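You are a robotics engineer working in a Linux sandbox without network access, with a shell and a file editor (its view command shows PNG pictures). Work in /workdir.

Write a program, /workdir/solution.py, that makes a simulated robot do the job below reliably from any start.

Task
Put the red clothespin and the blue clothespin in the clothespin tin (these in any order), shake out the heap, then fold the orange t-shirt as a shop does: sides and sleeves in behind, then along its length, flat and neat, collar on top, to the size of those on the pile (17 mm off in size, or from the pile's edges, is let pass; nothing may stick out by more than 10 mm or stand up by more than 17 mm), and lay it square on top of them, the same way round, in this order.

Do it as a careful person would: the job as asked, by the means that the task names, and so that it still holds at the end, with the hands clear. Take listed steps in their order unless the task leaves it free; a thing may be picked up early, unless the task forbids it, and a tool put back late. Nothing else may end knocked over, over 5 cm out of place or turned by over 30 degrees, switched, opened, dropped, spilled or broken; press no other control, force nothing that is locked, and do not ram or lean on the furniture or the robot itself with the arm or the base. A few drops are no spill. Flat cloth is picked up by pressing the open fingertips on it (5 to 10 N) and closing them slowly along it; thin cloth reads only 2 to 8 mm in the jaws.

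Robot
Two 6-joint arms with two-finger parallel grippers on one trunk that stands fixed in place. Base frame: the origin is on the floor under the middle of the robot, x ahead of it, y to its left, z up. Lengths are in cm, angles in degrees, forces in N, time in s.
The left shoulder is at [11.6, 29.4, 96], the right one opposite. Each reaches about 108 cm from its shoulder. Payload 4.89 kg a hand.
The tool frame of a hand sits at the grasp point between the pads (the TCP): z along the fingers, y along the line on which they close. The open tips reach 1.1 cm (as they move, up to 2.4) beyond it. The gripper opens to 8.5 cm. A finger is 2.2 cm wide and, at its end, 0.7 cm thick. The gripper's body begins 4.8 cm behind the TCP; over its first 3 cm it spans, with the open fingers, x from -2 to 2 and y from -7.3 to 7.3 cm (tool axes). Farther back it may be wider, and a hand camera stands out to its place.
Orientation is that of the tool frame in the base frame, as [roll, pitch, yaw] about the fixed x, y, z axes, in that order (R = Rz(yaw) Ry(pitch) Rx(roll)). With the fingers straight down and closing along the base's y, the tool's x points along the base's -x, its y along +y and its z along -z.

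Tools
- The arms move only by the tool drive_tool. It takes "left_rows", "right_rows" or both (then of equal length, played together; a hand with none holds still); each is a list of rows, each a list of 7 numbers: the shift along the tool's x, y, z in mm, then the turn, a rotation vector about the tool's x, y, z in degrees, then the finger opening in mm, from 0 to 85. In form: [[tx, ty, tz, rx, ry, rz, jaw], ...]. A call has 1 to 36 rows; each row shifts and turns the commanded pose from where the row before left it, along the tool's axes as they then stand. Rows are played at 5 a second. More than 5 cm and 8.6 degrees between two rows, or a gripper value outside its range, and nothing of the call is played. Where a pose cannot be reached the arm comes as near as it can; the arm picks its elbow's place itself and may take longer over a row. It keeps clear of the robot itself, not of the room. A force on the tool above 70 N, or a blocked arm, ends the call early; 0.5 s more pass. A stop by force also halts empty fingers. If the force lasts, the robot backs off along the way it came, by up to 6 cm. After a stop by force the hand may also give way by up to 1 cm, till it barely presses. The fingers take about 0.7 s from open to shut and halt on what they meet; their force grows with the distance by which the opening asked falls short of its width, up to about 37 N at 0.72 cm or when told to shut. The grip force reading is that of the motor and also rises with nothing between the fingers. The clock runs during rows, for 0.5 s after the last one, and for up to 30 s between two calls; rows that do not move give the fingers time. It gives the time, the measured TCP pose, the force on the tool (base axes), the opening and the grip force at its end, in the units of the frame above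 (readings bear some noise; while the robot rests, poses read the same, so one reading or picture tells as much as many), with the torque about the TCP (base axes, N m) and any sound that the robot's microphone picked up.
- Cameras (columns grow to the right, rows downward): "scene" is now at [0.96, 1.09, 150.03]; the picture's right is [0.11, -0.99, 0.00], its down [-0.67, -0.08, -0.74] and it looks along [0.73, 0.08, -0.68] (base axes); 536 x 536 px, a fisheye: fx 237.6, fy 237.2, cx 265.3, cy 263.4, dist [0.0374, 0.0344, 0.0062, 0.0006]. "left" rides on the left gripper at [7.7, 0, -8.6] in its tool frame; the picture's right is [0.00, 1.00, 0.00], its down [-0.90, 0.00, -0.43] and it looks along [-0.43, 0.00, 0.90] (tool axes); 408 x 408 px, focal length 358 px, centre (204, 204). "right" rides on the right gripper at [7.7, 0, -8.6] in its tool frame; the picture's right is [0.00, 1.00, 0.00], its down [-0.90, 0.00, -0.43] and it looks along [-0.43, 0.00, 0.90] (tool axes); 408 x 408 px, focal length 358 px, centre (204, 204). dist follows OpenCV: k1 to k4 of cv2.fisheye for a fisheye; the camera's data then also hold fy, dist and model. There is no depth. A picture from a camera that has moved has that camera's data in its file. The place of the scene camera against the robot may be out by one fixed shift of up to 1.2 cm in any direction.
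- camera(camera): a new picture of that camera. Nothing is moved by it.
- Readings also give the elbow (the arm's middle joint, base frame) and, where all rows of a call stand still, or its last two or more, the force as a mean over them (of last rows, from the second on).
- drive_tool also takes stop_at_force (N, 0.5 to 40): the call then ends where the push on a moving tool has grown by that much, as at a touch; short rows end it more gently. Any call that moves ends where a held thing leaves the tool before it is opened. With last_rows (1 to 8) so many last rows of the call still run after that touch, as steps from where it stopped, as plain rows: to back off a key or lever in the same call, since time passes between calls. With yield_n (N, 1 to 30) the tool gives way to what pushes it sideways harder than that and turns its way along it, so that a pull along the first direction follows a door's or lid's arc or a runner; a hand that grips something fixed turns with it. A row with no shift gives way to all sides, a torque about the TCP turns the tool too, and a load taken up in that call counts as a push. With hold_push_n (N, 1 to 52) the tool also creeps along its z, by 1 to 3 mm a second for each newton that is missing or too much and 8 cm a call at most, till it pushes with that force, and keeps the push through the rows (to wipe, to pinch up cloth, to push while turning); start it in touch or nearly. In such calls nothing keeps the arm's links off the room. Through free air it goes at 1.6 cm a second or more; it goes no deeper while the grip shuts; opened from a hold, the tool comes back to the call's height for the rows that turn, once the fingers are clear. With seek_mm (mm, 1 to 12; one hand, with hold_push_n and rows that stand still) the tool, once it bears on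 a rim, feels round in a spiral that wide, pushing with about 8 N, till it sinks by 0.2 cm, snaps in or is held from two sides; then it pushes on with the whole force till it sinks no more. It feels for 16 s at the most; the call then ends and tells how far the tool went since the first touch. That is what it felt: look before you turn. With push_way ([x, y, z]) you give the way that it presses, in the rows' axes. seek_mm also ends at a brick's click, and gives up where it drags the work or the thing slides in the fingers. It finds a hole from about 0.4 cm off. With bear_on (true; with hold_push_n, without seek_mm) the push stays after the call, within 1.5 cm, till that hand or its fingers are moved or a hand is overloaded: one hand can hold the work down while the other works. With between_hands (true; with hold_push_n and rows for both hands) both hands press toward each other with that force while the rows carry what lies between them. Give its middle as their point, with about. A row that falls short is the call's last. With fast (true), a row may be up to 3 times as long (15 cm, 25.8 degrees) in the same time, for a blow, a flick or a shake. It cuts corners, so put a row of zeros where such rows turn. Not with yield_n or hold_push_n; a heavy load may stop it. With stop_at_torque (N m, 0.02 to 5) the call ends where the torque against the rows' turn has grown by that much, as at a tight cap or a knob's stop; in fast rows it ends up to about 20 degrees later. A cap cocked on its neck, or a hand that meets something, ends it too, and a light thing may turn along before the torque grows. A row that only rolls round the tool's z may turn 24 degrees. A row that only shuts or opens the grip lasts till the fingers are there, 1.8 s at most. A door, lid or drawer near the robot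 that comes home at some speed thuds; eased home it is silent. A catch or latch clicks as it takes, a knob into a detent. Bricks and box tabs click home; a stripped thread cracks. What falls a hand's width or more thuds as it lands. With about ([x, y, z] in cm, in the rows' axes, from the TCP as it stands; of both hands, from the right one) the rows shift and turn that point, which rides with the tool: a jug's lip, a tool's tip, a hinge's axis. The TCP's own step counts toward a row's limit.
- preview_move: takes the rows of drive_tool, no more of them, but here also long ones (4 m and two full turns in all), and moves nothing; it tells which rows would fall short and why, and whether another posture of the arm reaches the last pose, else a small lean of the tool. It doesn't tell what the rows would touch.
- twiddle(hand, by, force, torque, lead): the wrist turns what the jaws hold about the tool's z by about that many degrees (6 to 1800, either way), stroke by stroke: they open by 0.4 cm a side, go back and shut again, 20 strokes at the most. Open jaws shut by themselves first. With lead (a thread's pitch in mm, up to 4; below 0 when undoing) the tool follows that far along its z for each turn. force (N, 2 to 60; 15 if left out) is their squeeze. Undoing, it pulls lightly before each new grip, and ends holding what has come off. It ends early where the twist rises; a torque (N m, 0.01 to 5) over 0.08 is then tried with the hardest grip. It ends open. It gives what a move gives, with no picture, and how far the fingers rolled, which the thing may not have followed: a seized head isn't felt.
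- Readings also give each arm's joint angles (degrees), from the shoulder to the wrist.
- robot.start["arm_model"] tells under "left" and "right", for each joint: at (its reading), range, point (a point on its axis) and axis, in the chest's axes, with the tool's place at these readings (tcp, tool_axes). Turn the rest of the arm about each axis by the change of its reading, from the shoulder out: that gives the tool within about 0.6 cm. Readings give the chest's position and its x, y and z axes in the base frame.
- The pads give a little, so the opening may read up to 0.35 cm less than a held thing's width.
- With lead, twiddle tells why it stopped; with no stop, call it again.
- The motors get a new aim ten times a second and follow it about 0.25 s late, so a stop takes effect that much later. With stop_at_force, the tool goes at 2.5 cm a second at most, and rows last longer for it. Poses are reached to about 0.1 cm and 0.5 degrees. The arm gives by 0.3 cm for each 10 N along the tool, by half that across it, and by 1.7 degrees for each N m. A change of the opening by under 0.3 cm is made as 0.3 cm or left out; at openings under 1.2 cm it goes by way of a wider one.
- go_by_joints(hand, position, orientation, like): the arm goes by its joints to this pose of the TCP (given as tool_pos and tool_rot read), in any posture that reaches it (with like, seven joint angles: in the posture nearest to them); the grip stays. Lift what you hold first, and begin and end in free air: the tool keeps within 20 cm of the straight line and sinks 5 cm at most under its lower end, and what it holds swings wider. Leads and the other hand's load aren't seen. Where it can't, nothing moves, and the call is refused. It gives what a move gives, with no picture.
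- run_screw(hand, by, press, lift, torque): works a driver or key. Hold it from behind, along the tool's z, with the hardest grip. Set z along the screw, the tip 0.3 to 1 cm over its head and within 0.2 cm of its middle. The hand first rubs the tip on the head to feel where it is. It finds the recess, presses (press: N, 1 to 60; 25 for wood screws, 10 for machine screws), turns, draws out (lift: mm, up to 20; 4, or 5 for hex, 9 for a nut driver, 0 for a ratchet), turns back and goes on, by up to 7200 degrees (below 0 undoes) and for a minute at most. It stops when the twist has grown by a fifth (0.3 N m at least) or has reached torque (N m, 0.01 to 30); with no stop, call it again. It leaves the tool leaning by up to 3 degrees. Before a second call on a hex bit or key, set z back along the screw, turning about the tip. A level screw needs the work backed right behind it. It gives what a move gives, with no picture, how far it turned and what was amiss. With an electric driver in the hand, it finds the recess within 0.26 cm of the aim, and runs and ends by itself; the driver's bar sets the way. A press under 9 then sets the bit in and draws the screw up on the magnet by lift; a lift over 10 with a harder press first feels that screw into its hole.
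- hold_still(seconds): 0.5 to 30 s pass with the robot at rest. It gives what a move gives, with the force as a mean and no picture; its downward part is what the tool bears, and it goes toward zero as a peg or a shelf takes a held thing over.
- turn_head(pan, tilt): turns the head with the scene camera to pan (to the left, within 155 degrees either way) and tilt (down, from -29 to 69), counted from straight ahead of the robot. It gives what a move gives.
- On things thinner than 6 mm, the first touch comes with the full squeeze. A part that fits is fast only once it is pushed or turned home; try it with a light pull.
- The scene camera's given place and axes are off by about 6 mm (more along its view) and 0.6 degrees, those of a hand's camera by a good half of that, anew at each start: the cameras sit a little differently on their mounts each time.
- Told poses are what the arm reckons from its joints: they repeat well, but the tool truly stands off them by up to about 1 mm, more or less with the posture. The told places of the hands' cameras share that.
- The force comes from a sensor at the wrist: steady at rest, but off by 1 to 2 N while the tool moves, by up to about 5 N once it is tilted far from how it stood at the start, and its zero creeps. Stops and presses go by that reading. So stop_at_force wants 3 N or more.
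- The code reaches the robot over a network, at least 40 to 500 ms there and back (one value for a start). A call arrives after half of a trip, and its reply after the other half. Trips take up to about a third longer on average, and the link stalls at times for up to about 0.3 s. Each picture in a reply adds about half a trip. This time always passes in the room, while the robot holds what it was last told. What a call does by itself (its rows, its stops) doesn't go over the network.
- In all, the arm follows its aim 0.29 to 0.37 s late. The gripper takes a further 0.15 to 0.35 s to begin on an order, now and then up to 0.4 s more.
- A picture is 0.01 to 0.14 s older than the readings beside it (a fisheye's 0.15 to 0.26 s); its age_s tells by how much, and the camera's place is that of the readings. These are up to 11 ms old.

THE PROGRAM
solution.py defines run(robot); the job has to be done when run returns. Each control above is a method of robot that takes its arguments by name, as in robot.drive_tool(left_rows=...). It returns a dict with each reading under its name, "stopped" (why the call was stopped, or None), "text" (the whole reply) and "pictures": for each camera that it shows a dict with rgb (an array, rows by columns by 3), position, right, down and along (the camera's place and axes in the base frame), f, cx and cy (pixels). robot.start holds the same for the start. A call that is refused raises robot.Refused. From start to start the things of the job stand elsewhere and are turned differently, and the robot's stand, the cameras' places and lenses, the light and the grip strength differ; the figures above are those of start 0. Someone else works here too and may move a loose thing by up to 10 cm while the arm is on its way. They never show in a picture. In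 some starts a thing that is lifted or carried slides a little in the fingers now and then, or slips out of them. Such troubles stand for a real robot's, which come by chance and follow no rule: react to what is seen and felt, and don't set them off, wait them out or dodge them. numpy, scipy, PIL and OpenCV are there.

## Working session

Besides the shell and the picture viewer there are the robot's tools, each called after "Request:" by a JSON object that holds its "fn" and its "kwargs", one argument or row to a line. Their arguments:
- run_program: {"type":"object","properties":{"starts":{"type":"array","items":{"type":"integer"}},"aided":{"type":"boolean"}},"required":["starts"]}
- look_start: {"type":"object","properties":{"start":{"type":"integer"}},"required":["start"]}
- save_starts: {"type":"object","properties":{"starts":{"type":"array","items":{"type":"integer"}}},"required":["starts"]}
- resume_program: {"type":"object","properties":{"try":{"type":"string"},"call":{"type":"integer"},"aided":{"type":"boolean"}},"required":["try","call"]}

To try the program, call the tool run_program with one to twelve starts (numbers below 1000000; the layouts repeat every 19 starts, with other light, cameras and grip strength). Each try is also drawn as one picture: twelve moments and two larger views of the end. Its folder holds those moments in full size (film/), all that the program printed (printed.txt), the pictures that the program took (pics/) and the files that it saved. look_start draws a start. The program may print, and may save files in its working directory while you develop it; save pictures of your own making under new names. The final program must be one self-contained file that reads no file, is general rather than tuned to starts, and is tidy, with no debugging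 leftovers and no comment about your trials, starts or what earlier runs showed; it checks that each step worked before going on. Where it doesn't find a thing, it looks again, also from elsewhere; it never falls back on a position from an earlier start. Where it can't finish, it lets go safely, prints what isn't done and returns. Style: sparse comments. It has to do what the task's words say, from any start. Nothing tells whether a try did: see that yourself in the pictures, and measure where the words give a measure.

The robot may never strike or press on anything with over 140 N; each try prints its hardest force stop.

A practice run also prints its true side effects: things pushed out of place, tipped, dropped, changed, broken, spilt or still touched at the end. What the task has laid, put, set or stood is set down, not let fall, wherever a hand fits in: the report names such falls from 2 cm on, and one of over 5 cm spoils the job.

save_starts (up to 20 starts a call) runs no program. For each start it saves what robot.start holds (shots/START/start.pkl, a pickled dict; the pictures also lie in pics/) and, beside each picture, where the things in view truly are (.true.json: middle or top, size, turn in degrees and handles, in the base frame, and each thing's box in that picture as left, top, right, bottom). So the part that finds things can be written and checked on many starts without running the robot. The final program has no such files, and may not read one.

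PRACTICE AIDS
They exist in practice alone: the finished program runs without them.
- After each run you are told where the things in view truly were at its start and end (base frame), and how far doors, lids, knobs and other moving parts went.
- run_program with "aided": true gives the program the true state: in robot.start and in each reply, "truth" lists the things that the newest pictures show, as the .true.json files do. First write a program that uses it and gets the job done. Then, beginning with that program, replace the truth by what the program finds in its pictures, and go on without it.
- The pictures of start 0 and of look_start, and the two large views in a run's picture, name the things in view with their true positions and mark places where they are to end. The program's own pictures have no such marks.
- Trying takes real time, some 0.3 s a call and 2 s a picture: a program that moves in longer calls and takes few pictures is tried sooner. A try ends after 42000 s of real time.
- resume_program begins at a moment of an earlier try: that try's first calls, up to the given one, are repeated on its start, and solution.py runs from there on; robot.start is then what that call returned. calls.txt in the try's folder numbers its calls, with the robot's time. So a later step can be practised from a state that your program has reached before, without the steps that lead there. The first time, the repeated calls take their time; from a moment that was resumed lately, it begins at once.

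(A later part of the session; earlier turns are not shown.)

```bash
cd /workdir; cat dev/src/10_pins.py; for k in 0 1 3; do echo == $k; grep -n -v "^   side" runs/008_start$k/log.txt | head -60 | cut -c1-220; done
```

```text
PINS = ("blue", "red")
PIN_HEIGHT = 1.5
TIN_RADIUS, TIN_HEIGHT, TIN_FLOOR = 5.5, 5.0, 0.4


def find_pin(picture, colour, height=0.0):
    """Middle and heading of the clothespin, or None."""
    grid = Grid(cell=0.1 if picture.place[2] < TABLE_Z + 30 else 0.15)
    rgb, seen = grid.view(picture, height + 0.6 * PIN_HEIGHT)
    red, blue, _ = tints(cv2.GaussianBlur(rgb, (0, 0), 1))
    mask = (red > 0.45) & (blue > -0.12 - 0.3 * red) if colour == "red" else (blue > 0.2) & (red < -0.2)
    rim = morph(~seen, cv2.MORPH_DILATE, 2)
    for blob in blobs(morph(mask & seen, cv2.MORPH_CLOSE, 0.5 / grid.cell), 5 / grid.cell ** 2):
        middle, sides, angle = cv2.minAreaRect(grid.xy[blob].astype(np.float32))
        if 5.5 < max(sides) < 9.5 and min(sides) < 3.6 and not (blob & rim).any():
            spread = np.cov(grid.xy[blob].T)
            along = np.linalg.eigh(spread)[1][:, 1]
            mean = grid.xy[blob].mean(0)
            return mean + along * ((middle - mean) @ along), heading(along)
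    return None


def find_tin(picture):
    """Middle of the tin, from the fit of its outline, or None."""
    grid = Grid(cell=0.4)
    red, blue, light = tints(cv2.GaussianBlur(picture.rgb.astype(np.float32), (0, 0), 1))
    ground, seen = grid.view(picture)
    ground_red = tints(ground)[0][seen]
    if ground_red.size < 200:
        return None
    green = np.percentile(ground_red, 20)
    grey = (red > green + 0.16) & (red < green + 0.45) & (blue > -0.5) & (blue < 0.15)
    bare = (red < green + 0.16) & (blue < 0.1)
    vote = (grey.astype(np.float32) - bare) * picture.clear
    ring = np.array([way(a) for a in range(0, 360, 10)])

    def outline(middle, radius):
        points = [above(middle + radius * r, z) for r in ring for z in (0.3, TIN_HEIGHT)]
        hull = cv2.convexHull(np.round(picture.project(points) * 8).astype(np.int32))
        return cv2.fillConvexPoly(np.zeros_like(picture.clear), hull, 1, shift=3) > 0

    def score(middle):
        inside = outline(middle, TIN_RADIUS)
        return vote[inside].sum() - 0.5 * vote[outline(middle, TIN_RADIUS + 0.6) & ~inside].sum()

    u, v = np.moveaxis(picture.project(np.dstack([grid.xy, np.full(grid.shape, TABLE_Z + TIN_HEIGHT)])).astype(np.float32), -1, 0)
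    level = cv2.remap(vote, u, v, cv2.INTER_LINEAR)
    outer = disc(1.45 * TIN_RADIUS / grid.cell).astype(np.float32)
    inner = disc(TIN_RADIUS / grid.cell).astype(np.float32)
    inner = np.pad(inner, (len(outer) - len(inner)) // 2)
    match = cv2.filter2D(level, -1, inner / inner.sum() - (outer - inner) / (outer - inner).sum(), borderType=cv2.BORDER_REPLICATE)
    if match.max() < 0.6:
        return None
    middle = grid.place(np.unravel_index(match.argmax(), match.shape))
    for stride in (1.0, 1.0, 0.5, 0.5, 0.25, 0.12):
        middle = max((middle + stride * np.array([i, j]) for i in (0, -1, 1) for j in (0, -1, 1)), key=score)
    inside = outline(middle, TIN_RADIUS) & (picture.clear > 0)
    return middle if bare[inside].mean() < 0.12 else None




def search(rig, finder, name, hands=HANDS):
    """Looks over the table from one place after another until the finder sees its thing."""
    for hand in hands:
        for x, y, height in ((68, 38, 26), (80, 42, 28), (66, 22, 26), (62, 50, 24), (82, 20, 30)):
            rig.travel({hand: (above((x, y * SIDE[hand]), height), fingers_down(), 85)})
            found = finder(rig.look(hand))
            if found is not None:
                return found
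    raise Trouble(f"the {name} is not in view")


def look_into_tin(rig):
    """The tin's middle and the clothespins that lie in it, seen from close above."""
    for _ in range(3):
        tin = search(rig, find_tin, "clothespin tin")
        hand = "left" if tin[1] > 0 else "right"
        rig.travel({hand: (above(tin, 17), fingers_down(-90 * SIDE[hand]), 85)})
        picture = rig.look(hand)
        tin = find_tin(picture)
        if tin is not None:
            pins = {colour: find_pin(picture, colour, TIN_FLOOR) for colour in PINS}
            return tin, {colour: pin[0] for colour, pin in pins.items() if pin and np.linalg.norm(pin[0] - tin) < TIN_RADIUS - 1}
    raise Trouble("the clothespin tin is not where it seemed")


def pick_pin(rig, hand, colour):
    """Takes the clothespin by its sides; tells whether it is in the fingers."""
    pin, around = search(rig, lambda picture: find_pin(picture, colour), colour + " clothespin"), -90 * SIDE[hand]
    for _ in range(3):
        xy, rot = pin[0], fingers_down(around + wrap(pin[1] - around, 180))
        rig.travel({hand: (above(xy, 9), rot, 32)})
        pin = find_pin(rig.look(hand), colour)
        if pin is None:
            return False
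        if np.linalg.norm(pin[0] - xy) < 1.5:
            break
    xy, rot = pin[0], fingers_down(attitude(rot)[2] + wrap(pin[1] - attitude(rot)[2], 180))
    rig.go(hand, above(xy, 5.5), rot)
    if not rig.go(hand, above(xy, 0.35), step=0.5, stop_at_force=8):
        rig.set_jaws([hand], [0, 0])
    rig.go(hand, above(xy, TIN_HEIGHT + 2.5))
    return rig.holds(hand)


def drop_pin(rig, hand, tin, others):
    """Sets the held clothespin down on the tin's floor, beside what lies there."""
    rot = fingers_down(-90 * SIDE[hand])
    beside = np.array([-1.25 if others and np.mean(others, 0)[0] > tin[0] else 1.25, 0])
    rig.go(hand, above(tin + beside, 13), rot)
    for height in (13, 24):
        rig.go(hand, above(tin + beside, height))
        seen = find_tin(rig.look(hand))
        if seen is not None:
            tin = seen
            break
    rig.move({hand: [(above(tin + beside, 9),), (above(tin + beside, TIN_HEIGHT + 1),)]})
    if rig.holds(hand):
        rig.go(hand, above(tin + beside, TIN_FLOOR + 0.4), step=0.4, stop_at_force=4)
        rig.set_jaws([hand], [10 * rig.width(hand) + 10])
    rig.go(hand, above(rig.tip(hand), 10), step=2.5)


def stow_pins(rig):
    for _ in range(9):
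        tin, inside = look_into_tin(rig)
        print("TIN", tin, inside)  #dbg
        missing = [colour for colour in PINS if colour not in inside]
        if not missing:
            return
        hand = "left" if tin[1] > 0 else "right"
        if pick_pin(rig, hand, missing[0]):
            drop_pin(rig, hand, tin, list(inside.values()))
    raise Trouble(f"the {missing[0]} clothespin is not in the tin")
== 0
1:{'limit': 4.0, 'leeway': 0.5, 'wall': 5200, 'rounds': 10, 'within': 4}
2:[3.0|8]   drive11  left [70.01, 26.78, 120.07] [179.9, -0.2, 89.9] F [0.1, -0.3, -0.7] w 8.53 0.1
3:[3.0|8]   drive11  right [70.04, -14.7, 120.06] [-179.8, 0.2, -89.8] F [0.2, -0.2, -0.4] w 8.53 0.0
4:  shot 0 left ([[86.4, -6.1, 74.2], [93.2, 0.1, 74.2], [94.5, 3.9, 74.1], [79.8, -7.0, 74.1]], [83.4, 10.4, 74.2], 0.2, 81.3)
5:  shot 1 right ([[86.4, -6.1, 74.2], [93.2, 0.1, 74.2], [94.5, 3.9, 74.1], [79.8, -7.0, 74.1]], [83.4, 10.4, 74.2], 0.2, 81.3)
6:SIGHT 2 258 True 
7:SIGHT 2 258 True line
8:[7.5|20]   drive10  left [84.12, 9.7, 82.04] [-179.8, 0.3, 114.7] F [-0.2, -0.8, 0.0] w 2.6 0.1
9:[7.5|20]   drive10  right [55.86, -43.91, 104.1] [-180.0, -0.2, -89.9] F [0.3, 0.2, 0.4] w 8.53 0.0
10:[9.2|53]   drive4  left [84.27, 9.83, 74.43] [-179.9, 0.4, 114.7] F [-0.5, -0.2, 8.2] w 2.6 0.2
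11:[16.6|407]   drive6  left [84.27, 9.81, 74.49] [-179.9, 0.3, 114.6] F [-2.2, -0.1, 8.5] w 0.52 5.0
12:[18.3|466]   drive14  left [82.08, 6.6, 87.04] [177.8, 4.7, 114.7] F [-0.3, -0.3, -0.2] w 0.0 29.6
13:  stopped: stopped in row 4 (left hand): the held thing left the tool; the commanded pose is now the measured one
14:Taking hold anew: the cloth is not in the fingers
15:[22.6|487]   drive12  left [70.09, 42.52, 119.91] [179.9, -0.1, 89.9] F [-0.3, -0.6, -0.5] w 8.53 0.1
16:[22.6|487]   drive12  right [69.97, 1.14, 119.92] [-171.7, 5.5, -89.8] F [0.1, 0.1, -0.9] w 8.53 0.0
17:  shot 2 left ([[86.4, -6.1, 74.2], [93.2, 0.1, 74.2], [94.4, 4.1, 74.1], [79.8, -7.0, 74.1]], [84.4, 10.6, 74.2], 0.21, 81.3)
18:  shot 3 right ([[86.4, -6.1, 74.2], [93.2, 0.1, 74.2], [94.4, 4.1, 74.1], [79.8, -7.0, 74.1]], [84.4, 10.6, 74.2], 0.21, 81.3)
19:SIGHT 4 306 False 
20:[26.3|497]   drive6  left [69.92, 19.64, 120.09] [179.9, 0.0, 89.9] F [-0.4, -0.5, -0.6] w 8.53 0.1
21:[26.3|497]   drive6  right [70.1, -21.73, 119.99] [-179.9, 0.1, -89.7] F [0.3, -0.4, -0.2] w 8.53 0.0
22:  shot 4 left ([[86.4, -6.1, 74.2], [93.2, 0.1, 74.2], [94.4, 4.1, 74.1], [79.8, -7.0, 74.1]], [84.4, 10.6, 74.2], 0.21, 81.3)
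23:  shot 5 right ([[86.4, -6.1, 74.2], [93.2, 0.1, 74.2], [94.4, 4.1, 74.1], [79.8, -7.0, 74.1]], [84.4, 10.6, 74.2], 0.21, 81.3)
24:SIGHT 6 261 True 
25:SIGHT 6 261 True line
26:[33.0|511]   drive21  left [84.93, 11.13, 82.07] [179.6, 0.0, -100.6] F [-0.5, -0.3, 0.1] w 2.64 0.1
27:[33.0|511]   drive21  right [55.89, -44.13, 104.06] [-179.9, 0.1, -89.7] F [0.2, 0.4, 0.0] w 8.53 0.0
28:[34.7|531]   drive4  left [85.05, 11.23, 74.26] [179.8, 0.0, -100.6] F [-1.2, -0.4, 4.8] w 2.64 0.7
29:[38.8|651]   drive6  left [85.1, 11.23, 74.28] [-179.8, -0.1, -100.7] F [-0.2, 1.0, 5.3] w 0.4 36.6
30:[42.5|754]   drive14  left [72.21, -8.03, 127.9] [-153.3, -12.8, -103.5] F [-0.6, -0.6, -1.3] w 0.4 36.7
31:[46.1|849]   drive9 {'fast': True} left [72.06, -8.1, 127.95] [-153.1, -12.9, -103.6] F [-1.4, 0.5, -0.4] w 0.4 37.4
32:[50.7|978]   drive18  left [68.26, 47.05, 75.99] [-179.7, 0.1, -100.8] F [-0.1, -0.8, -0.1] w 0.36 37.4
33:[53.3|1043]   drive2  left [68.26, 47.03, 75.99] [-179.7, 0.1, -100.8] F [-0.4, -1.1, 0.5] w 2.16 0.0
34:[58.8|1077]   drive23  left [70.08, 42.84, 120.09] [-180.0, 0.3, 89.8] F [-0.3, -0.2, -0.6] w 8.53 0.1
35:[58.8|1077]   drive23  right [70.04, 1.39, 119.88] [-171.8, 5.2, -89.7] F [-0.8, -0.4, -0.2] w 8.53 0.1
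36:  shot 6 left ([[66.5, 7.8, 74.7], [73.9, 7.1, 74.6], [71.1, 32.6, 74.1], [62.6, 22.4, 74.1]], [66.2, 44.6, 74.2], 0.37, 77.8)
37:  shot 7 right ([[66.5, 7.8, 74.7], [73.9, 7.1, 74.6], [71.1, 32.6, 74.1], [62.6, 22.4, 74.1]], [66.2, 44.6, 74.2], 0.37, 77.8)
38:SIGHT 8 531 True 
39:SIGHT 8 531 True spread
40:[62.7|1088]   drive9  left [67.48, 47.9, 81.94] [-179.8, 0.0, 93.9] F [-0.5, -0.6, 0.2] w 2.6 0.1
41:[62.7|1088]   drive9  right [67.54, 7.93, 82.05] [-180.0, 0.3, -90.0] F [-0.1, 0.4, 0.7] w 2.56 0.0
42:[64.3|1114]   drive4  left [67.61, 47.81, 74.23] [-180.0, 0.0, 93.9] F [-0.7, -0.4, 4.1] w 2.6 0.1
43:[64.3|1114]   drive4  right [67.67, 7.85, 74.41] [-179.9, 0.5, -90.0] F [-0.8, -1.4, 9.6] w 2.6 0.2
44:[71.8|1392]   drive6  left [67.65, 47.86, 74.28] [-179.9, -0.5, 93.9] F [0.4, -0.4, 7.3] w 0.48 4.5
45:[71.8|1392]   drive6  right [67.69, 7.86, 74.45] [180.0, 0.6, -90.0] F [-0.8, -0.7, 8.6] w 0.56 7.2
46:[75.4|1506]   drive13  left [96.01, 27.08, 110.08] [150.9, 6.9, 92.2] F [-1.2, -0.7, -0.6] w 0.28 36.4
47:[75.4|1506]   drive13  right [95.95, -12.88, 109.98] [-146.6, 9.5, -87.2] F [-0.4, 0.1, -0.8] w 0.48 4.1
48:[77.3|1563]   drive17 {'stop_at_force': 3} left [95.95, 28.97, 110.02] [150.9, 6.8, 92.3] F [-1.0, 0.6, -0.5] w 0.28 36.5
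49:[77.3|1563]   drive17 {'stop_at_force': 3} right [95.91, -14.6, 110.09] [-146.5, 9.5, -87.1] F [-0.2, -0.3, -0.4] w 0.0 25.8
50:  stopped: stopped in row 6 (right hand): the force on the tool changed by as much as was asked; the commanded pose now lies on the row's line, as far along as the tool got
51:Taking hold anew: the cloth is not in the fingers
52:[80.8|1672]   drive13  right [56.0, -43.94, 103.71] [-179.6, 0.3, -90.0] F [1.0, 0.2, -0.3] w 0.0 29.8
53:[84.1|1768]   drive12  left [72.02, -7.97, 125.95] [160.4, 16.0, 91.3] F [-1.2, 0.3, -0.6] w 0.28 36.9
54:[86.8|1848]   drive9 {'fast': True} left [72.01, -7.96, 126.0] [160.4, 16.0, 91.3] F [-1.1, 0.0, -1.0] w 0.28 36.9
55:[91.0|1977]   drive17  left [67.95, 46.77, 75.86] [-179.9, 0.2, 94.1] F [-0.1, -1.4, 0.2] w 0.28 36.4
56:[92.7|2024]   drive2  left [67.93, 46.76, 75.86] [-179.8, 0.1, 94.1] F [0.1, -0.7, 0.4] w 2.16 0.0
57:[96.1|2044]   drive12  left [69.84, 30.69, 120.0] [179.7, -0.1, 89.8] F [0.1, -0.4, 0.0] w 8.53 0.0
58:[96.1|2044]   drive12  right [70.03, -10.72, 119.92] [-179.9, 0.1, -90.1] F [0.1, -0.3, -0.3] w 8.53 0.0
59:  shot 8 left ([[74.0, 6.6, 74.9], [72.8, 6.1, 75.8], [73.0, 28.2, 75.1], [63.1, 22.2, 74.1]], [67.3, 43.3, 74.2], 0.33, 78.8)
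60:  shot 9 right ([[74.0, 6.6, 74.9], [72.8, 6.1, 75.8], [73.0, 28.2, 75.1], [63.1, 22.2, 74.1]], [67.3, 43.3, 74.2], 0.33, 78.8)
== 1
1:{'limit': 4.0, 'leeway': 0.5, 'wall': 5200, 'rounds': 10, 'within': 5, 'tuck': 0, 'tilt': 8}
2:[3.2|6]   drive11  left [69.98, 26.7, 119.97] [179.8, 0.0, 89.7] F [-0.1, 0.3, 0.1] w 8.52 0.1
3:[3.2|6]   drive11  right [70.03, -14.66, 119.96] [-179.8, -0.1, -90.0] F [-0.6, 0.7, -0.4] w 8.52 0.1
4:  shot 0 left ([[88.5, -5.6, 74.2], [93.3, 2.2, 74.2], [93.5, 6.3, 74.1], [82.3, -8.2, 74.1]], [81.1, 9.5, 74.2], 0.2, 81.3)
5:  shot 1 right ([[88.5, -5.6, 74.2], [93.3, 2.2, 74.2], [93.5, 6.3, 74.1], [82.3, -8.2, 74.1]], [81.1, 9.5, 74.2], 0.2, 81.3)
6:SIGHT 2 280 True 
7:SIGHT 2 280 True line
8:[6.6|15]   drive10  left [81.91, 9.68, 81.93] [-179.9, 0.1, 113.3] F [0.5, 0.0, -0.1] w 2.6 0.0
9:[6.6|15]   drive10  right [55.96, -44.0, 103.91] [180.0, 0.0, -90.1] F [-0.2, 0.9, -0.1] w 8.52 0.1
10:[8.2|41]   drive4  left [82.1, 9.52, 74.4] [-179.8, 0.1, 113.3] F [-0.7, 0.4, 7.1] w 2.6 0.7
11:[15.6|366]   drive6  left [82.06, 9.5, 74.48] [-179.8, 0.2, 113.2] F [-1.8, 0.2, 7.9] w 0.52 9.7
12:[19.1|483]   drive14  left [72.03, -8.22, 127.78] [164.1, 25.2, 109.3] F [0.2, -0.6, -2.0] w 0.2 42.9
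13:[21.7|535]   drive9 {'fast': True} left [72.04, -7.96, 128.0] [164.1, 25.4, 109.4] F [-0.2, 0.5, -1.0] w 0.2 43.5
14:[26.1|618]   drive18  left [68.02, 47.02, 75.97] [179.9, 0.0, 113.1] F [0.4, -0.3, 0.3] w 0.2 43.0
15:[27.6|654]   drive2  left [68.01, 46.91, 75.96] [179.9, 0.0, 113.1] F [0.0, -0.2, 0.2] w 2.2 0.0
16:[31.3|682]   drive14  left [70.0, 42.76, 120.07] [179.9, -0.2, 90.2] F [0.3, -0.3, 0.1] w 8.48 0.1
17:[31.3|682]   drive14  right [69.96, 1.31, 120.0] [-171.8, 5.7, -89.5] F [-0.2, 0.4, -0.8] w 8.52 0.2
18:  shot 2 left ([[67.8, 10.4, 74.2], [75.6, 11.7, 75.2], [67.6, 38.0, 74.1], [62.0, 24.6, 75.4]], [67.5, 46.3, 74.2], 0.33, 79.0)
19:  shot 3 right ([[67.8, 10.4, 74.2], [75.6, 11.7, 75.2], [67.6, 38.0, 74.1], [62.0, 24.6, 75.4]], [67.5, 46.3, 74.2], 0.33, 79.0)
20:SIGHT 4 448 True 
21:SIGHT 4 448 True line
22:[35.9|692]   drive12  left [71.36, 9.63, 82.23] [-179.8, 0.0, 109.0] F [0.0, -0.1, -0.3] w 2.56 0.2
23:[35.9|692]   drive12  right [55.95, -44.08, 104.01] [-179.9, 0.1, -90.0] F [-0.2, 0.7, -0.3] w 8.52 0.1
24:[37.5|712]   drive4  left [71.48, 9.82, 74.33] [-179.8, 0.0, 108.9] F [-1.1, 0.8, 7.4] w 2.56 0.7
25:[40.8|822]   drive6  left [71.49, 9.74, 74.37] [-180.0, 0.2, 108.9] F [-0.7, 0.8, 7.1] w 0.36 42.3
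26:[44.2|916]   drive13  left [72.1, -7.95, 127.87] [162.4, 24.5, 105.1] F [0.2, -0.2, -1.5] w 0.32 42.7
27:[46.8|974]   drive9 {'fast': True} left [72.01, -7.98, 128.05] [162.4, 24.5, 105.0] F [-0.1, 0.0, -1.2] w 0.32 42.6
28:[52.1|1116]   drive18  left [67.97, 46.92, 75.87] [180.0, 0.1, 109.0] F [-0.2, -0.7, 0.5] w 0.32 42.9
29:[53.6|1161]   drive2  left [67.97, 46.92, 75.88] [180.0, 0.1, 109.0] F [-0.3, 0.0, 0.0] w 2.24 0.0
30:[58.1|1199]   drive14  left [69.97, 42.58, 120.01] [-179.9, -0.2, 90.0] F [0.2, -0.1, -0.3] w 8.52 0.0
31:[58.1|1199]   drive14  right [69.98, 1.26, 120.0] [-172.1, 5.5, -89.8] F [-0.3, 0.7, -1.1] w 8.52 0.1
32:  shot 4 left ([[72.3, 44.7, 76.3], [70.0, 47.7, 75.3], [75.1, 18.1, 74.1], [76.9, 17.0, 74.6]], [70.9, 20.8, 74.2], 0.29, 80.1)
33:  shot 5 right ([[72.3, 44.7, 76.3], [70.0, 47.7, 75.3], [75.1, 18.1, 74.1], [76.9, 17.0, 74.6]], [70.9, 20.8, 74.2], 0.29, 80.1)
34:SIGHT 6 389 True 
35:SIGHT 6 389 True spread
36:[61.7|1209]   drive10  left [67.09, 49.51, 82.03] [179.7, 0.3, 99.1] F [-0.1, 0.2, -0.3] w 2.64 0.0
37:[61.7|1209]   drive10  right [67.12, 16.27, 82.02] [-179.7, 0.1, -105.8] F [-0.1, 0.3, -0.2] w 2.6 0.0
38:[63.2|1246]   drive4  left [67.06, 49.66, 74.47] [179.7, 0.3, 99.0] F [-1.3, -0.4, 10.7] w 2.68 1.3
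39:[63.2|1246]   drive4  right [67.15, 16.21, 74.58] [-179.2, 0.4, -105.8] F [-0.5, -1.3, 10.8] w 2.64 1.6
40:[70.6|1617]   drive6  left [67.0, 49.67, 74.52] [179.7, 0.3, 99.0] F [-2.1, -0.2, 9.0] w 0.6 12.5
41:[70.6|1617]   drive6  right [67.1, 16.25, 74.7] [-179.7, 0.4, -105.7] F [0.2, -1.1, 9.6] w 0.24 42.3
42:[75.0|1772]   drive13  left [96.17, 23.74, 109.69] [151.9, 9.7, 96.9] F [-0.8, -0.5, -1.2] w 0.36 42.7
43:[75.0|1772]   drive13  right [96.0, -9.46, 109.64] [-145.9, 21.5, -99.3] F [-0.2, 2.1, -1.5] w 0.24 42.5
44:[77.2|1835]   drive23 {'stop_at_force': 3} left [96.16, 26.49, 109.63] [151.9, 9.8, 96.8] F [-0.2, -2.1, -1.0] w 0.36 42.5
45:[77.2|1835]   drive23 {'stop_at_force': 3} right [95.96, -12.32, 109.64] [-145.9, 21.5, -99.2] F [-0.1, 3.4, -1.6] w 0.24 43.4
46:  stopped: stopped in row 8 (left hand): the force on the tool changed by as much as was asked; the commanded pose now lies on the row's line, as far along as the tool got
47:SPAN 37.80262962736665
48:[79.9|1910]   drive9 {'fast': True} left [96.03, 25.6, 110.08] [151.8, 9.7, 96.9] F [-0.2, -0.9, -1.1] w 0.36 42.7
49:[79.9|1910]   drive9 {'fast': True} right [95.93, -11.64, 109.95] [-145.8, 21.5, -99.3] F [-0.4, 2.7, -1.5] w 0.24 42.6
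50:  shot 6 scene ([[97.5, 19.8, 113.3], [98.8, 24.9, 108.8], [96.8, 7.7, 80.2], [100.9, -6.9, 102.0]], [96.5, -10.8, 97.2], 0.21, 113.9)
51:[83.2|2007]   drive12  left [62.07, 28.9, 75.42] [179.7, 0.0, 99.2] F [0.6, -1.0, 1.0] w 0.36 42.8
52:[83.2|2007]   drive12  right [62.07, -8.91, 75.49] [-179.6, 0.1, -105.9] F [0.0, 1.5, 0.3] w 0.2 42.5
53:[85.8|2072]   drive2  left [62.08, 28.88, 75.42] [179.8, 0.0, 99.2] F [-0.2, -0.1, -0.2] w 2.16 0.1
54:[85.8|2072]   drive2  right [62.08, -9.0, 75.54] [-179.8, 0.0, -105.9] F [-0.1, -0.2, -0.1] w 2.2 0.1
55:[88.8|2104]   drive11  left [70.03, 30.84, 120.04] [-179.8, 0.2, 90.0] F [-0.2, 0.1, -0.3] w 8.52 0.0
56:[88.8|2104]   drive11  right [70.12, -10.75, 119.99] [-179.9, 0.2, -90.0] F [-0.5, 0.0, -0.2] w 8.52 0.0
57:  shot 7 left ([[64.7, 22.0, 78.0], [65.1, 29.3, 75.5], [89.9, 8.4, 74.4], [71.6, -5.3, 74.8]], [72.7, -8.9, 74.5], 0.62, 78.6)
58:  shot 8 right ([[64.7, 22.0, 78.0], [65.1, 29.3, 75.5], [89.9, 8.4, 74.4], [71.6, -5.3, 74.8]], [72.7, -8.9, 74.5], 0.62, 78.6)
59:SIGHT 9 915 True 
60:   ready? [ 55.3  28.4 292.6] neck 2.4 mean 1.03 True
== 3
1:{'limit': 4.0, 'leeway': 0.5, 'wall': 5200, 'rounds': 10, 'within': 4, 'take_lean': 35, 'opening': 22, 'hem_closing': 0}
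2:[3.1|7]   drive11  left [70.02, 26.65, 120.02] [179.8, -0.1, 90.2] F [0.4, 0.4, -0.1] w 8.52 0.0
3:[3.1|7]   drive11  right [70.01, -14.73, 119.96] [-179.9, 0.0, -90.0] F [0.1, 0.4, -0.2] w 8.52 0.2
4:  shot 0 left ([[87.8, 8.7, 74.2], [79.0, 5.9, 74.2], [76.3, 2.9, 74.1], [94.2, 6.8, 74.1]], [83.7, -7.5, 74.2], 0.2, 81.3)
5:  shot 1 right ([[87.8, 8.7, 74.2], [79.0, 5.9, 74.2], [76.3, 2.9, 74.1], [94.2, 6.8, 74.1]], [83.7, -7.5, 74.2], 0.2, 81.3)
6:SIGHT 2 268 True 
7:SIGHT 2 268 True line
8:[6.7|16]   drive12  left [84.65, -7.45, 81.99] [-179.8, 7.7, 112.1] F [0.1, -0.3, 0.0] w 2.24 0.1
9:[6.7|16]   drive12  right [55.83, -43.96, 104.06] [-179.9, 0.1, -90.0] F [0.2, 0.1, -0.1] w 8.52 0.0
10:[8.2|39]   drive4  left [85.81, -7.96, 74.39] [-179.9, 7.8, 112.1] F [-0.9, -0.1, 4.0] w 2.24 0.1
11:[10.5|101]   drive6  left [85.85, -8.01, 74.37] [-179.9, 7.9, 112.1] F [-0.7, 0.4, 4.2] w 0.0 34.6
12:[13.8|153]   drive13  left [72.04, -7.91, 127.89] [163.6, 25.6, 108.5] F [0.1, -1.3, 0.5] w 0.0 34.1
13:Taking hold anew: the cloth is not in the fingers
14:[17.8|165]   drive12  left [70.24, 42.65, 120.06] [-179.9, 0.1, 89.8] F [0.2, 0.0, 0.4] w 8.48 0.0
15:[17.8|165]   drive12  right [70.05, 1.27, 120.01] [-171.9, 5.4, -89.5] F [-0.2, 0.3, -0.7] w 8.52 0.0
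16:  shot 2 left ([[87.8, 8.8, 74.2], [79.1, 5.8, 74.2], [76.4, 2.3, 74.1], [94.2, 6.8, 74.1]], [84.5, -7.3, 74.2], 0.2, 81.3)
17:  shot 3 right ([[87.8, 8.8, 74.2], [79.1, 5.8, 74.2], [76.4, 2.3, 74.1], [94.2, 6.8, 74.1]], [84.5, -7.3, 74.2], 0.2, 81.3)
18:SIGHT 4 304 True 
19:SIGHT 4 304 True line
20:[23.1|181]   drive16  left [94.44, 11.4, 82.02] [-179.8, 16.2, -140.8] F [0.0, 0.5, -0.1] w 2.24 0.1
21:[23.1|181]   drive16  right [56.03, -43.85, 103.78] [-179.7, 0.5, -89.9] F [0.4, 0.6, -0.3] w 8.52 0.3
22:[24.6|205]   drive4  left [95.39, 11.08, 74.38] [180.0, 16.1, -140.7] F [0.0, 0.8, 2.5] w 2.24 0.1
23:[36.6|528]   drive6  left [95.46, 11.09, 74.37] [180.0, 16.2, -140.8] F [-0.8, 1.1, 4.6] w 0.12 0.3
24:[40.4|556]   drive15  left [72.06, -7.9, 127.94] [-150.8, 6.8, -138.9] F [0.1, -0.6, 1.4] w 0.0 34.9
25:Taking hold anew: the cloth is not in the fingers
26:[45.2|566]   drive16  left [70.13, 42.65, 119.95] [-179.9, 0.2, 90.0] F [0.0, -0.1, 0.2] w 8.52 0.0
27:[45.2|566]   drive16  right [70.07, 1.16, 119.87] [-171.6, 5.4, -89.7] F [-0.1, 0.8, -0.6] w 8.52 0.1
28:  shot 4 left ([[87.8, 8.8, 74.2], [79.1, 5.8, 74.2], [76.4, 2.3, 74.1], [94.2, 6.8, 74.1]], [84.5, -7.3, 74.2], 0.2, 81.3)
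29:  shot 5 right ([[87.8, 8.8, 74.2], [79.1, 5.8, 74.2], [76.4, 2.3, 74.1], [94.2, 6.8, 74.1]], [84.5, -7.3, 74.2], 0.2, 81.3)
30:SIGHT 6 301 True 
31:SIGHT 6 301 True line
32:[50.5|579]   drive15  left [97.27, 8.4, 81.96] [179.8, 24.0, -151.2] F [-0.2, 0.6, 0.7] w 2.24 0.0
33:[50.5|579]   drive15  right [55.93, -43.87, 103.97] [179.8, 0.0, -90.1] F [0.0, 0.4, -0.4] w 8.52 0.0
34:[52.0|595]   drive4  left [97.26, 8.32, 74.43] [179.8, 24.0, -151.2] F [-0.5, 0.7, 0.7] w 2.24 0.0
35:[54.9|658]   drive6  left [97.27, 8.24, 74.39] [179.9, 23.9, -151.2] F [-0.3, 0.7, 3.4] w 0.04 43.1
36:[58.6|729]   drive15  left [71.89, -8.0, 127.91] [-152.4, 12.1, -148.2] F [0.2, -1.1, 0.5] w 0.04 43.0
37:Taking hold anew: the cloth is not in the fingers
38:[63.2|805]   drive15  left [70.03, 42.56, 119.74] [180.0, 0.3, 89.8] F [0.0, 0.0, 0.5] w 8.52 0.0
39:[63.2|805]   drive15  right [69.88, 1.11, 120.21] [-171.7, 5.5, -89.7] F [0.2, 0.9, 0.2] w 8.52 0.0
40:  shot 6 left ([[81.6, -11.0, 74.3], [72.6, -2.8, 74.1], [74.5, -8.7, 74.1], [72.2, -16.2, 81.8]], [68.8, -12.4, 74.9], 0.18, 84.8)
41:  shot 7 right ([[81.6, -11.0, 74.3], [72.6, -2.8, 74.1], [74.5, -8.7, 74.1], [72.2, -16.2, 81.8]], [68.8, -12.4, 74.9], 0.18, 84.8)
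42:SIGHT 8 317 True 
43:SIGHT 8 317 True line
44:[69.4|820]   drive21  left [68.63, -25.84, 82.11] [179.7, -8.0, -102.9] F [0.1, -0.2, 0.3] w 2.24 0.1
45:[69.4|820]   drive21  right [56.27, -43.78, 103.76] [-179.6, 0.0, -89.8] F [0.4, 0.2, 0.2] w 8.52 0.0
46:[71.8|827]   drive4  left [68.64, -25.7, 74.14] [179.9, -8.1, -103.0] F [0.3, -0.7, 0.5] w 2.24 0.1
47:[75.1|837]   drive6  left [68.64, -25.65, 74.09] [179.9, -8.0, -103.0] F [0.1, -0.1, 2.0] w 0.0 34.4
48:[78.7|849]   drive14  left [71.92, -7.91, 127.85] [-152.3, -11.8, -105.8] F [-0.2, -0.5, 1.0] w 0.0 34.8
49:Taking hold anew: the cloth is not in the fingers
50:[84.4|863]   drive21  left [70.1, 42.7, 119.94] [179.6, 0.0, 90.0] F [0.5, 0.2, 0.0] w 8.52 0.1
51:[84.4|863]   drive21  right [70.09, 1.14, 120.02] [-172.0, 5.7, -89.8] F [0.0, 0.7, -0.2] w 8.52 0.1
52:  shot 8 left ([[81.6, -11.0, 74.3], [72.6, -2.8, 74.1], [74.5, -8.7, 74.1], [72.2, -16.2, 81.8]], [68.8, -12.4, 74.9], 0.18, 84.8)
53:  shot 9 right ([[81.6, -11.0, 74.3], [72.6, -2.8, 74.1], [74.5, -8.7, 74.1], [72.2, -16.2, 81.8]], [68.8, -12.4, 74.9], 0.18, 84.8)
54:SIGHT 10 318 True 
55:SIGHT 10 318 True line
56:[90.7|879]   drive21  left [68.38, -25.41, 82.15] [179.9, -8.1, -102.0] F [-0.1, -0.2, 0.3] w 2.16 0.1
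57:[90.7|879]   drive21  right [56.1, -43.89, 104.01] [-179.8, 0.0, -90.1] F [-0.3, 0.0, -0.2] w 8.52 0.1
58:[93.0|886]   drive4  left [69.4, -26.22, 74.11] [179.9, -8.1, -102.0] F [0.2, 0.2, 2.0] w 2.16 0.2
59:[96.2|895]   drive6  left [69.35, -26.22, 74.1] [179.9, -7.9, -102.0] F [-1.3, -0.7, 4.5] w 0.0 34.2
60:[99.8|906]   drive14  left [72.09, -7.86, 127.93] [-152.4, -12.7, -105.2] F [0.1, -0.4, 0.2] w 0.0 33.9
```

View /workdir/runs/008_start1/film.png

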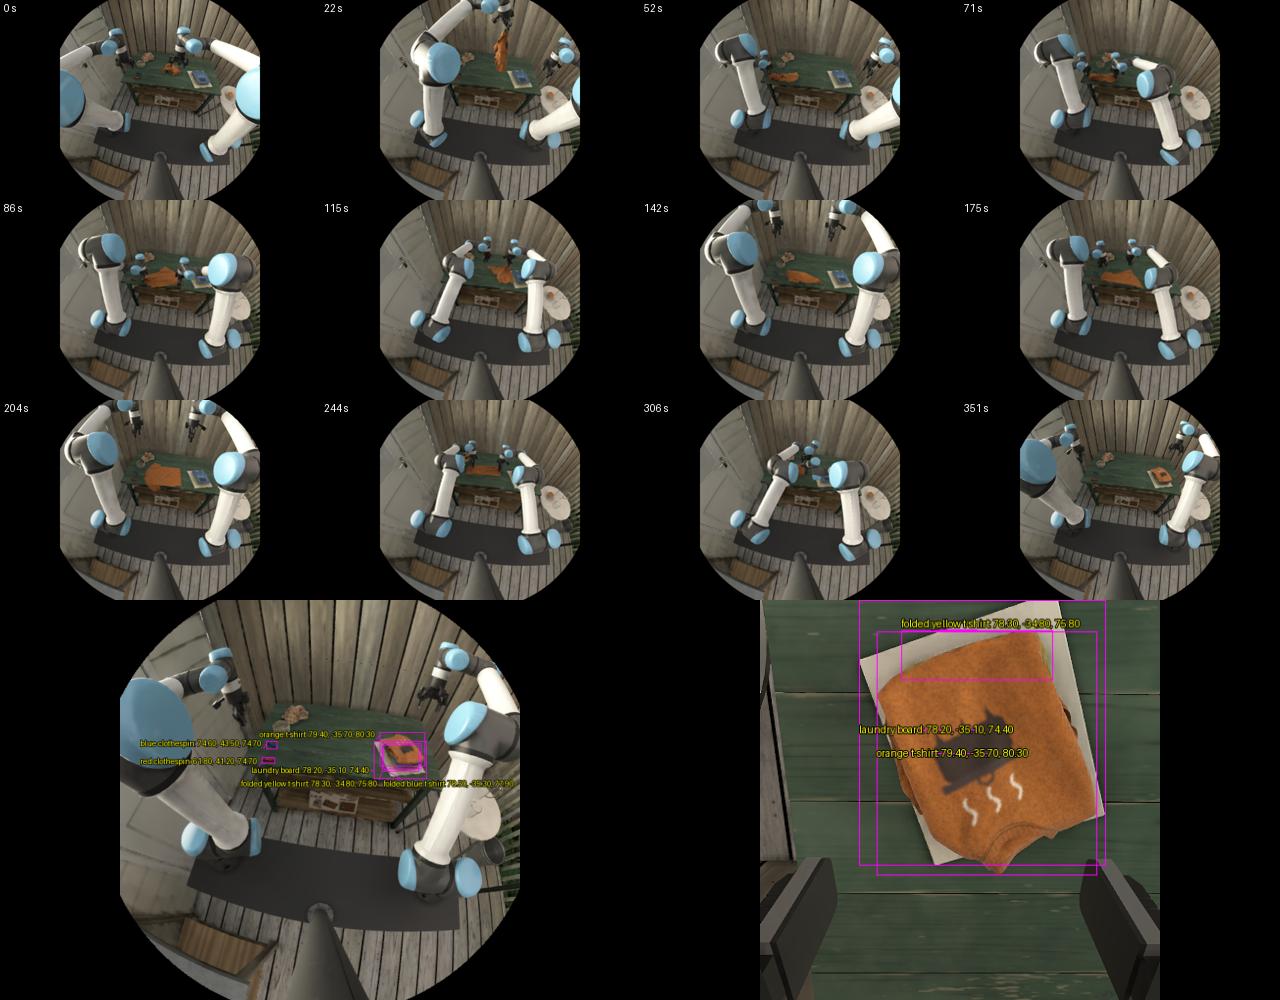

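```bash
cd /workdir; cat dev/rows.py; for k in 0 1 2 3 4 5 6 7 8 9 10 11; do echo "$k: $(grep -E '^SIGHT.*(line|spread|side|fold|length|packet|stack)|anew|^SPAN' runs/008_start$k/log.txt | sed -E 's/SIGHT [0-9]+ //; s/True //; s/Taking hold anew.*/MISS/; s/(SPAN [0-9]+).*/\1/' | tr '\n' '|')"; done; python3 dev/rows.py 0.42 0 12 runs/008_start{1,5,9,2,7,11}
```

```text
import sys,glob,cv2,numpy as np
# rows.py scale first count dirs...   one row of top views per dir
scale,first,n=float(sys.argv[1]),int(sys.argv[2]),int(sys.argv[3]); rows=[]
for d in sys.argv[4:]:
    fs=sorted(glob.glob(d+'/top_*.png'))[first:][:n]; ims=[]
    for f in fs:
        im=cv2.imread(f)[:305,:400]; im=cv2.resize(im,None,fx=scale,fy=scale,interpolation=cv2.INTER_AREA); cv2.putText(im,d.split('start')[-1]+'/'+f[-6:-4],(2,12),0,0.42,(0,255,255),1); ims.append(im)
    if ims: rows.append(np.hstack(ims+[ims[0]*0]*(n-len(ims))))
cv2.imwrite('/tmp/o.png',np.vstack(rows))
0: 258 line|MISS|261 line|531 spread|MISS|461 spread|SPAN 41|754 side -1 up 0|MISS|
1: 280 line|448 line|389 spread|SPAN 37|915 side 1 up 1|MISS|477 spread|SPAN 45|808 side -1 up 0|SPAN 35|1351 fold -1|1191 fold 1|724 length|397 packet 24.6 x 18.4|437 stack 26.0 x 20.4|435 stack 26.0 x 20.4|
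2: 276 line|454 line|491 spread|MISS|434 spread|SPAN 51|989 side 1 up 1|MISS|985 side 1 up 1|MISS|988 side 1 up 1|MISS|986 side 1 up 1|MISS|988 spread|SPAN 51|860 side 1 up 1|SPAN 33|
3: 268 line|MISS|304 line|MISS|301 line|MISS|317 line|MISS|318 line|MISS|316 line|MISS|317 line|MISS|315 line|MISS|316 line|MISS|317 line|MISS|
4: 258 line|547 line|459 spread|SPAN 50|850 side 1 up 1|MISS|850 side 1 up 0|MISS|850 side 1 up 0|MISS|849 side 1 up 0|MISS|851 spread|SPAN 50|876 side 1 up 1|MISS|451 spread|SPAN 43|
5: 260 line|445 line|542 spread|SPAN 48|1031 side 1 up 0|MISS|518 spread|SPAN 51|885 side -1 up 0|SPAN 33|1250 fold -1|1016 fold 1|718 length|408 packet 24.1 x 19.2|419 False stack 24.4 x 20.3|427 stack 25.3 x 20.5|
6: 265 line|MISS|274 line|519 spread|SPAN 45|498 spread|SPAN 39|478 line|457 spread|SPAN 44|1129 side -1 up 1|SPAN 35|
7: 265 line|MISS|461 line|575 spread|SPAN 47|493 spread|SPAN 41|1010 side -1 up 0|MISS|568 spread|SPAN 53|799 side -1 up 0|SPAN 33|
8: 253 line|430 line|455 spread|SPAN 47|916 side -1 up 1|MISS|934 side -1 up 1|MISS|431 spread|SPAN 35|659 spread|SPAN 50|
9: 236 line|387 line|460 spread|SPAN 44|715 spread|SPAN 45|995 side -1 up 0|SPAN 30|1062 side 1 up 0|SPAN 35|949 side -1 up 0|SPAN 32|1268 fold -1|987 fold 1|716 length|388 packet 22.6 x 19.0|458 False stack 22.9 x 24.0|466 stack 23.0 x 24.4|
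10: 245 line|523 line|473 spread|SPAN 44|740 spread|MISS|439 spread|SPAN 46|745 line|486 spread|SPAN 47|1012 side 1 up 0|SPAN 29|
11: 285 line|523 line|550 spread|MISS|478 spread|MISS|486 spread|SPAN 48|548 line|545 spread|SPAN 49|
```

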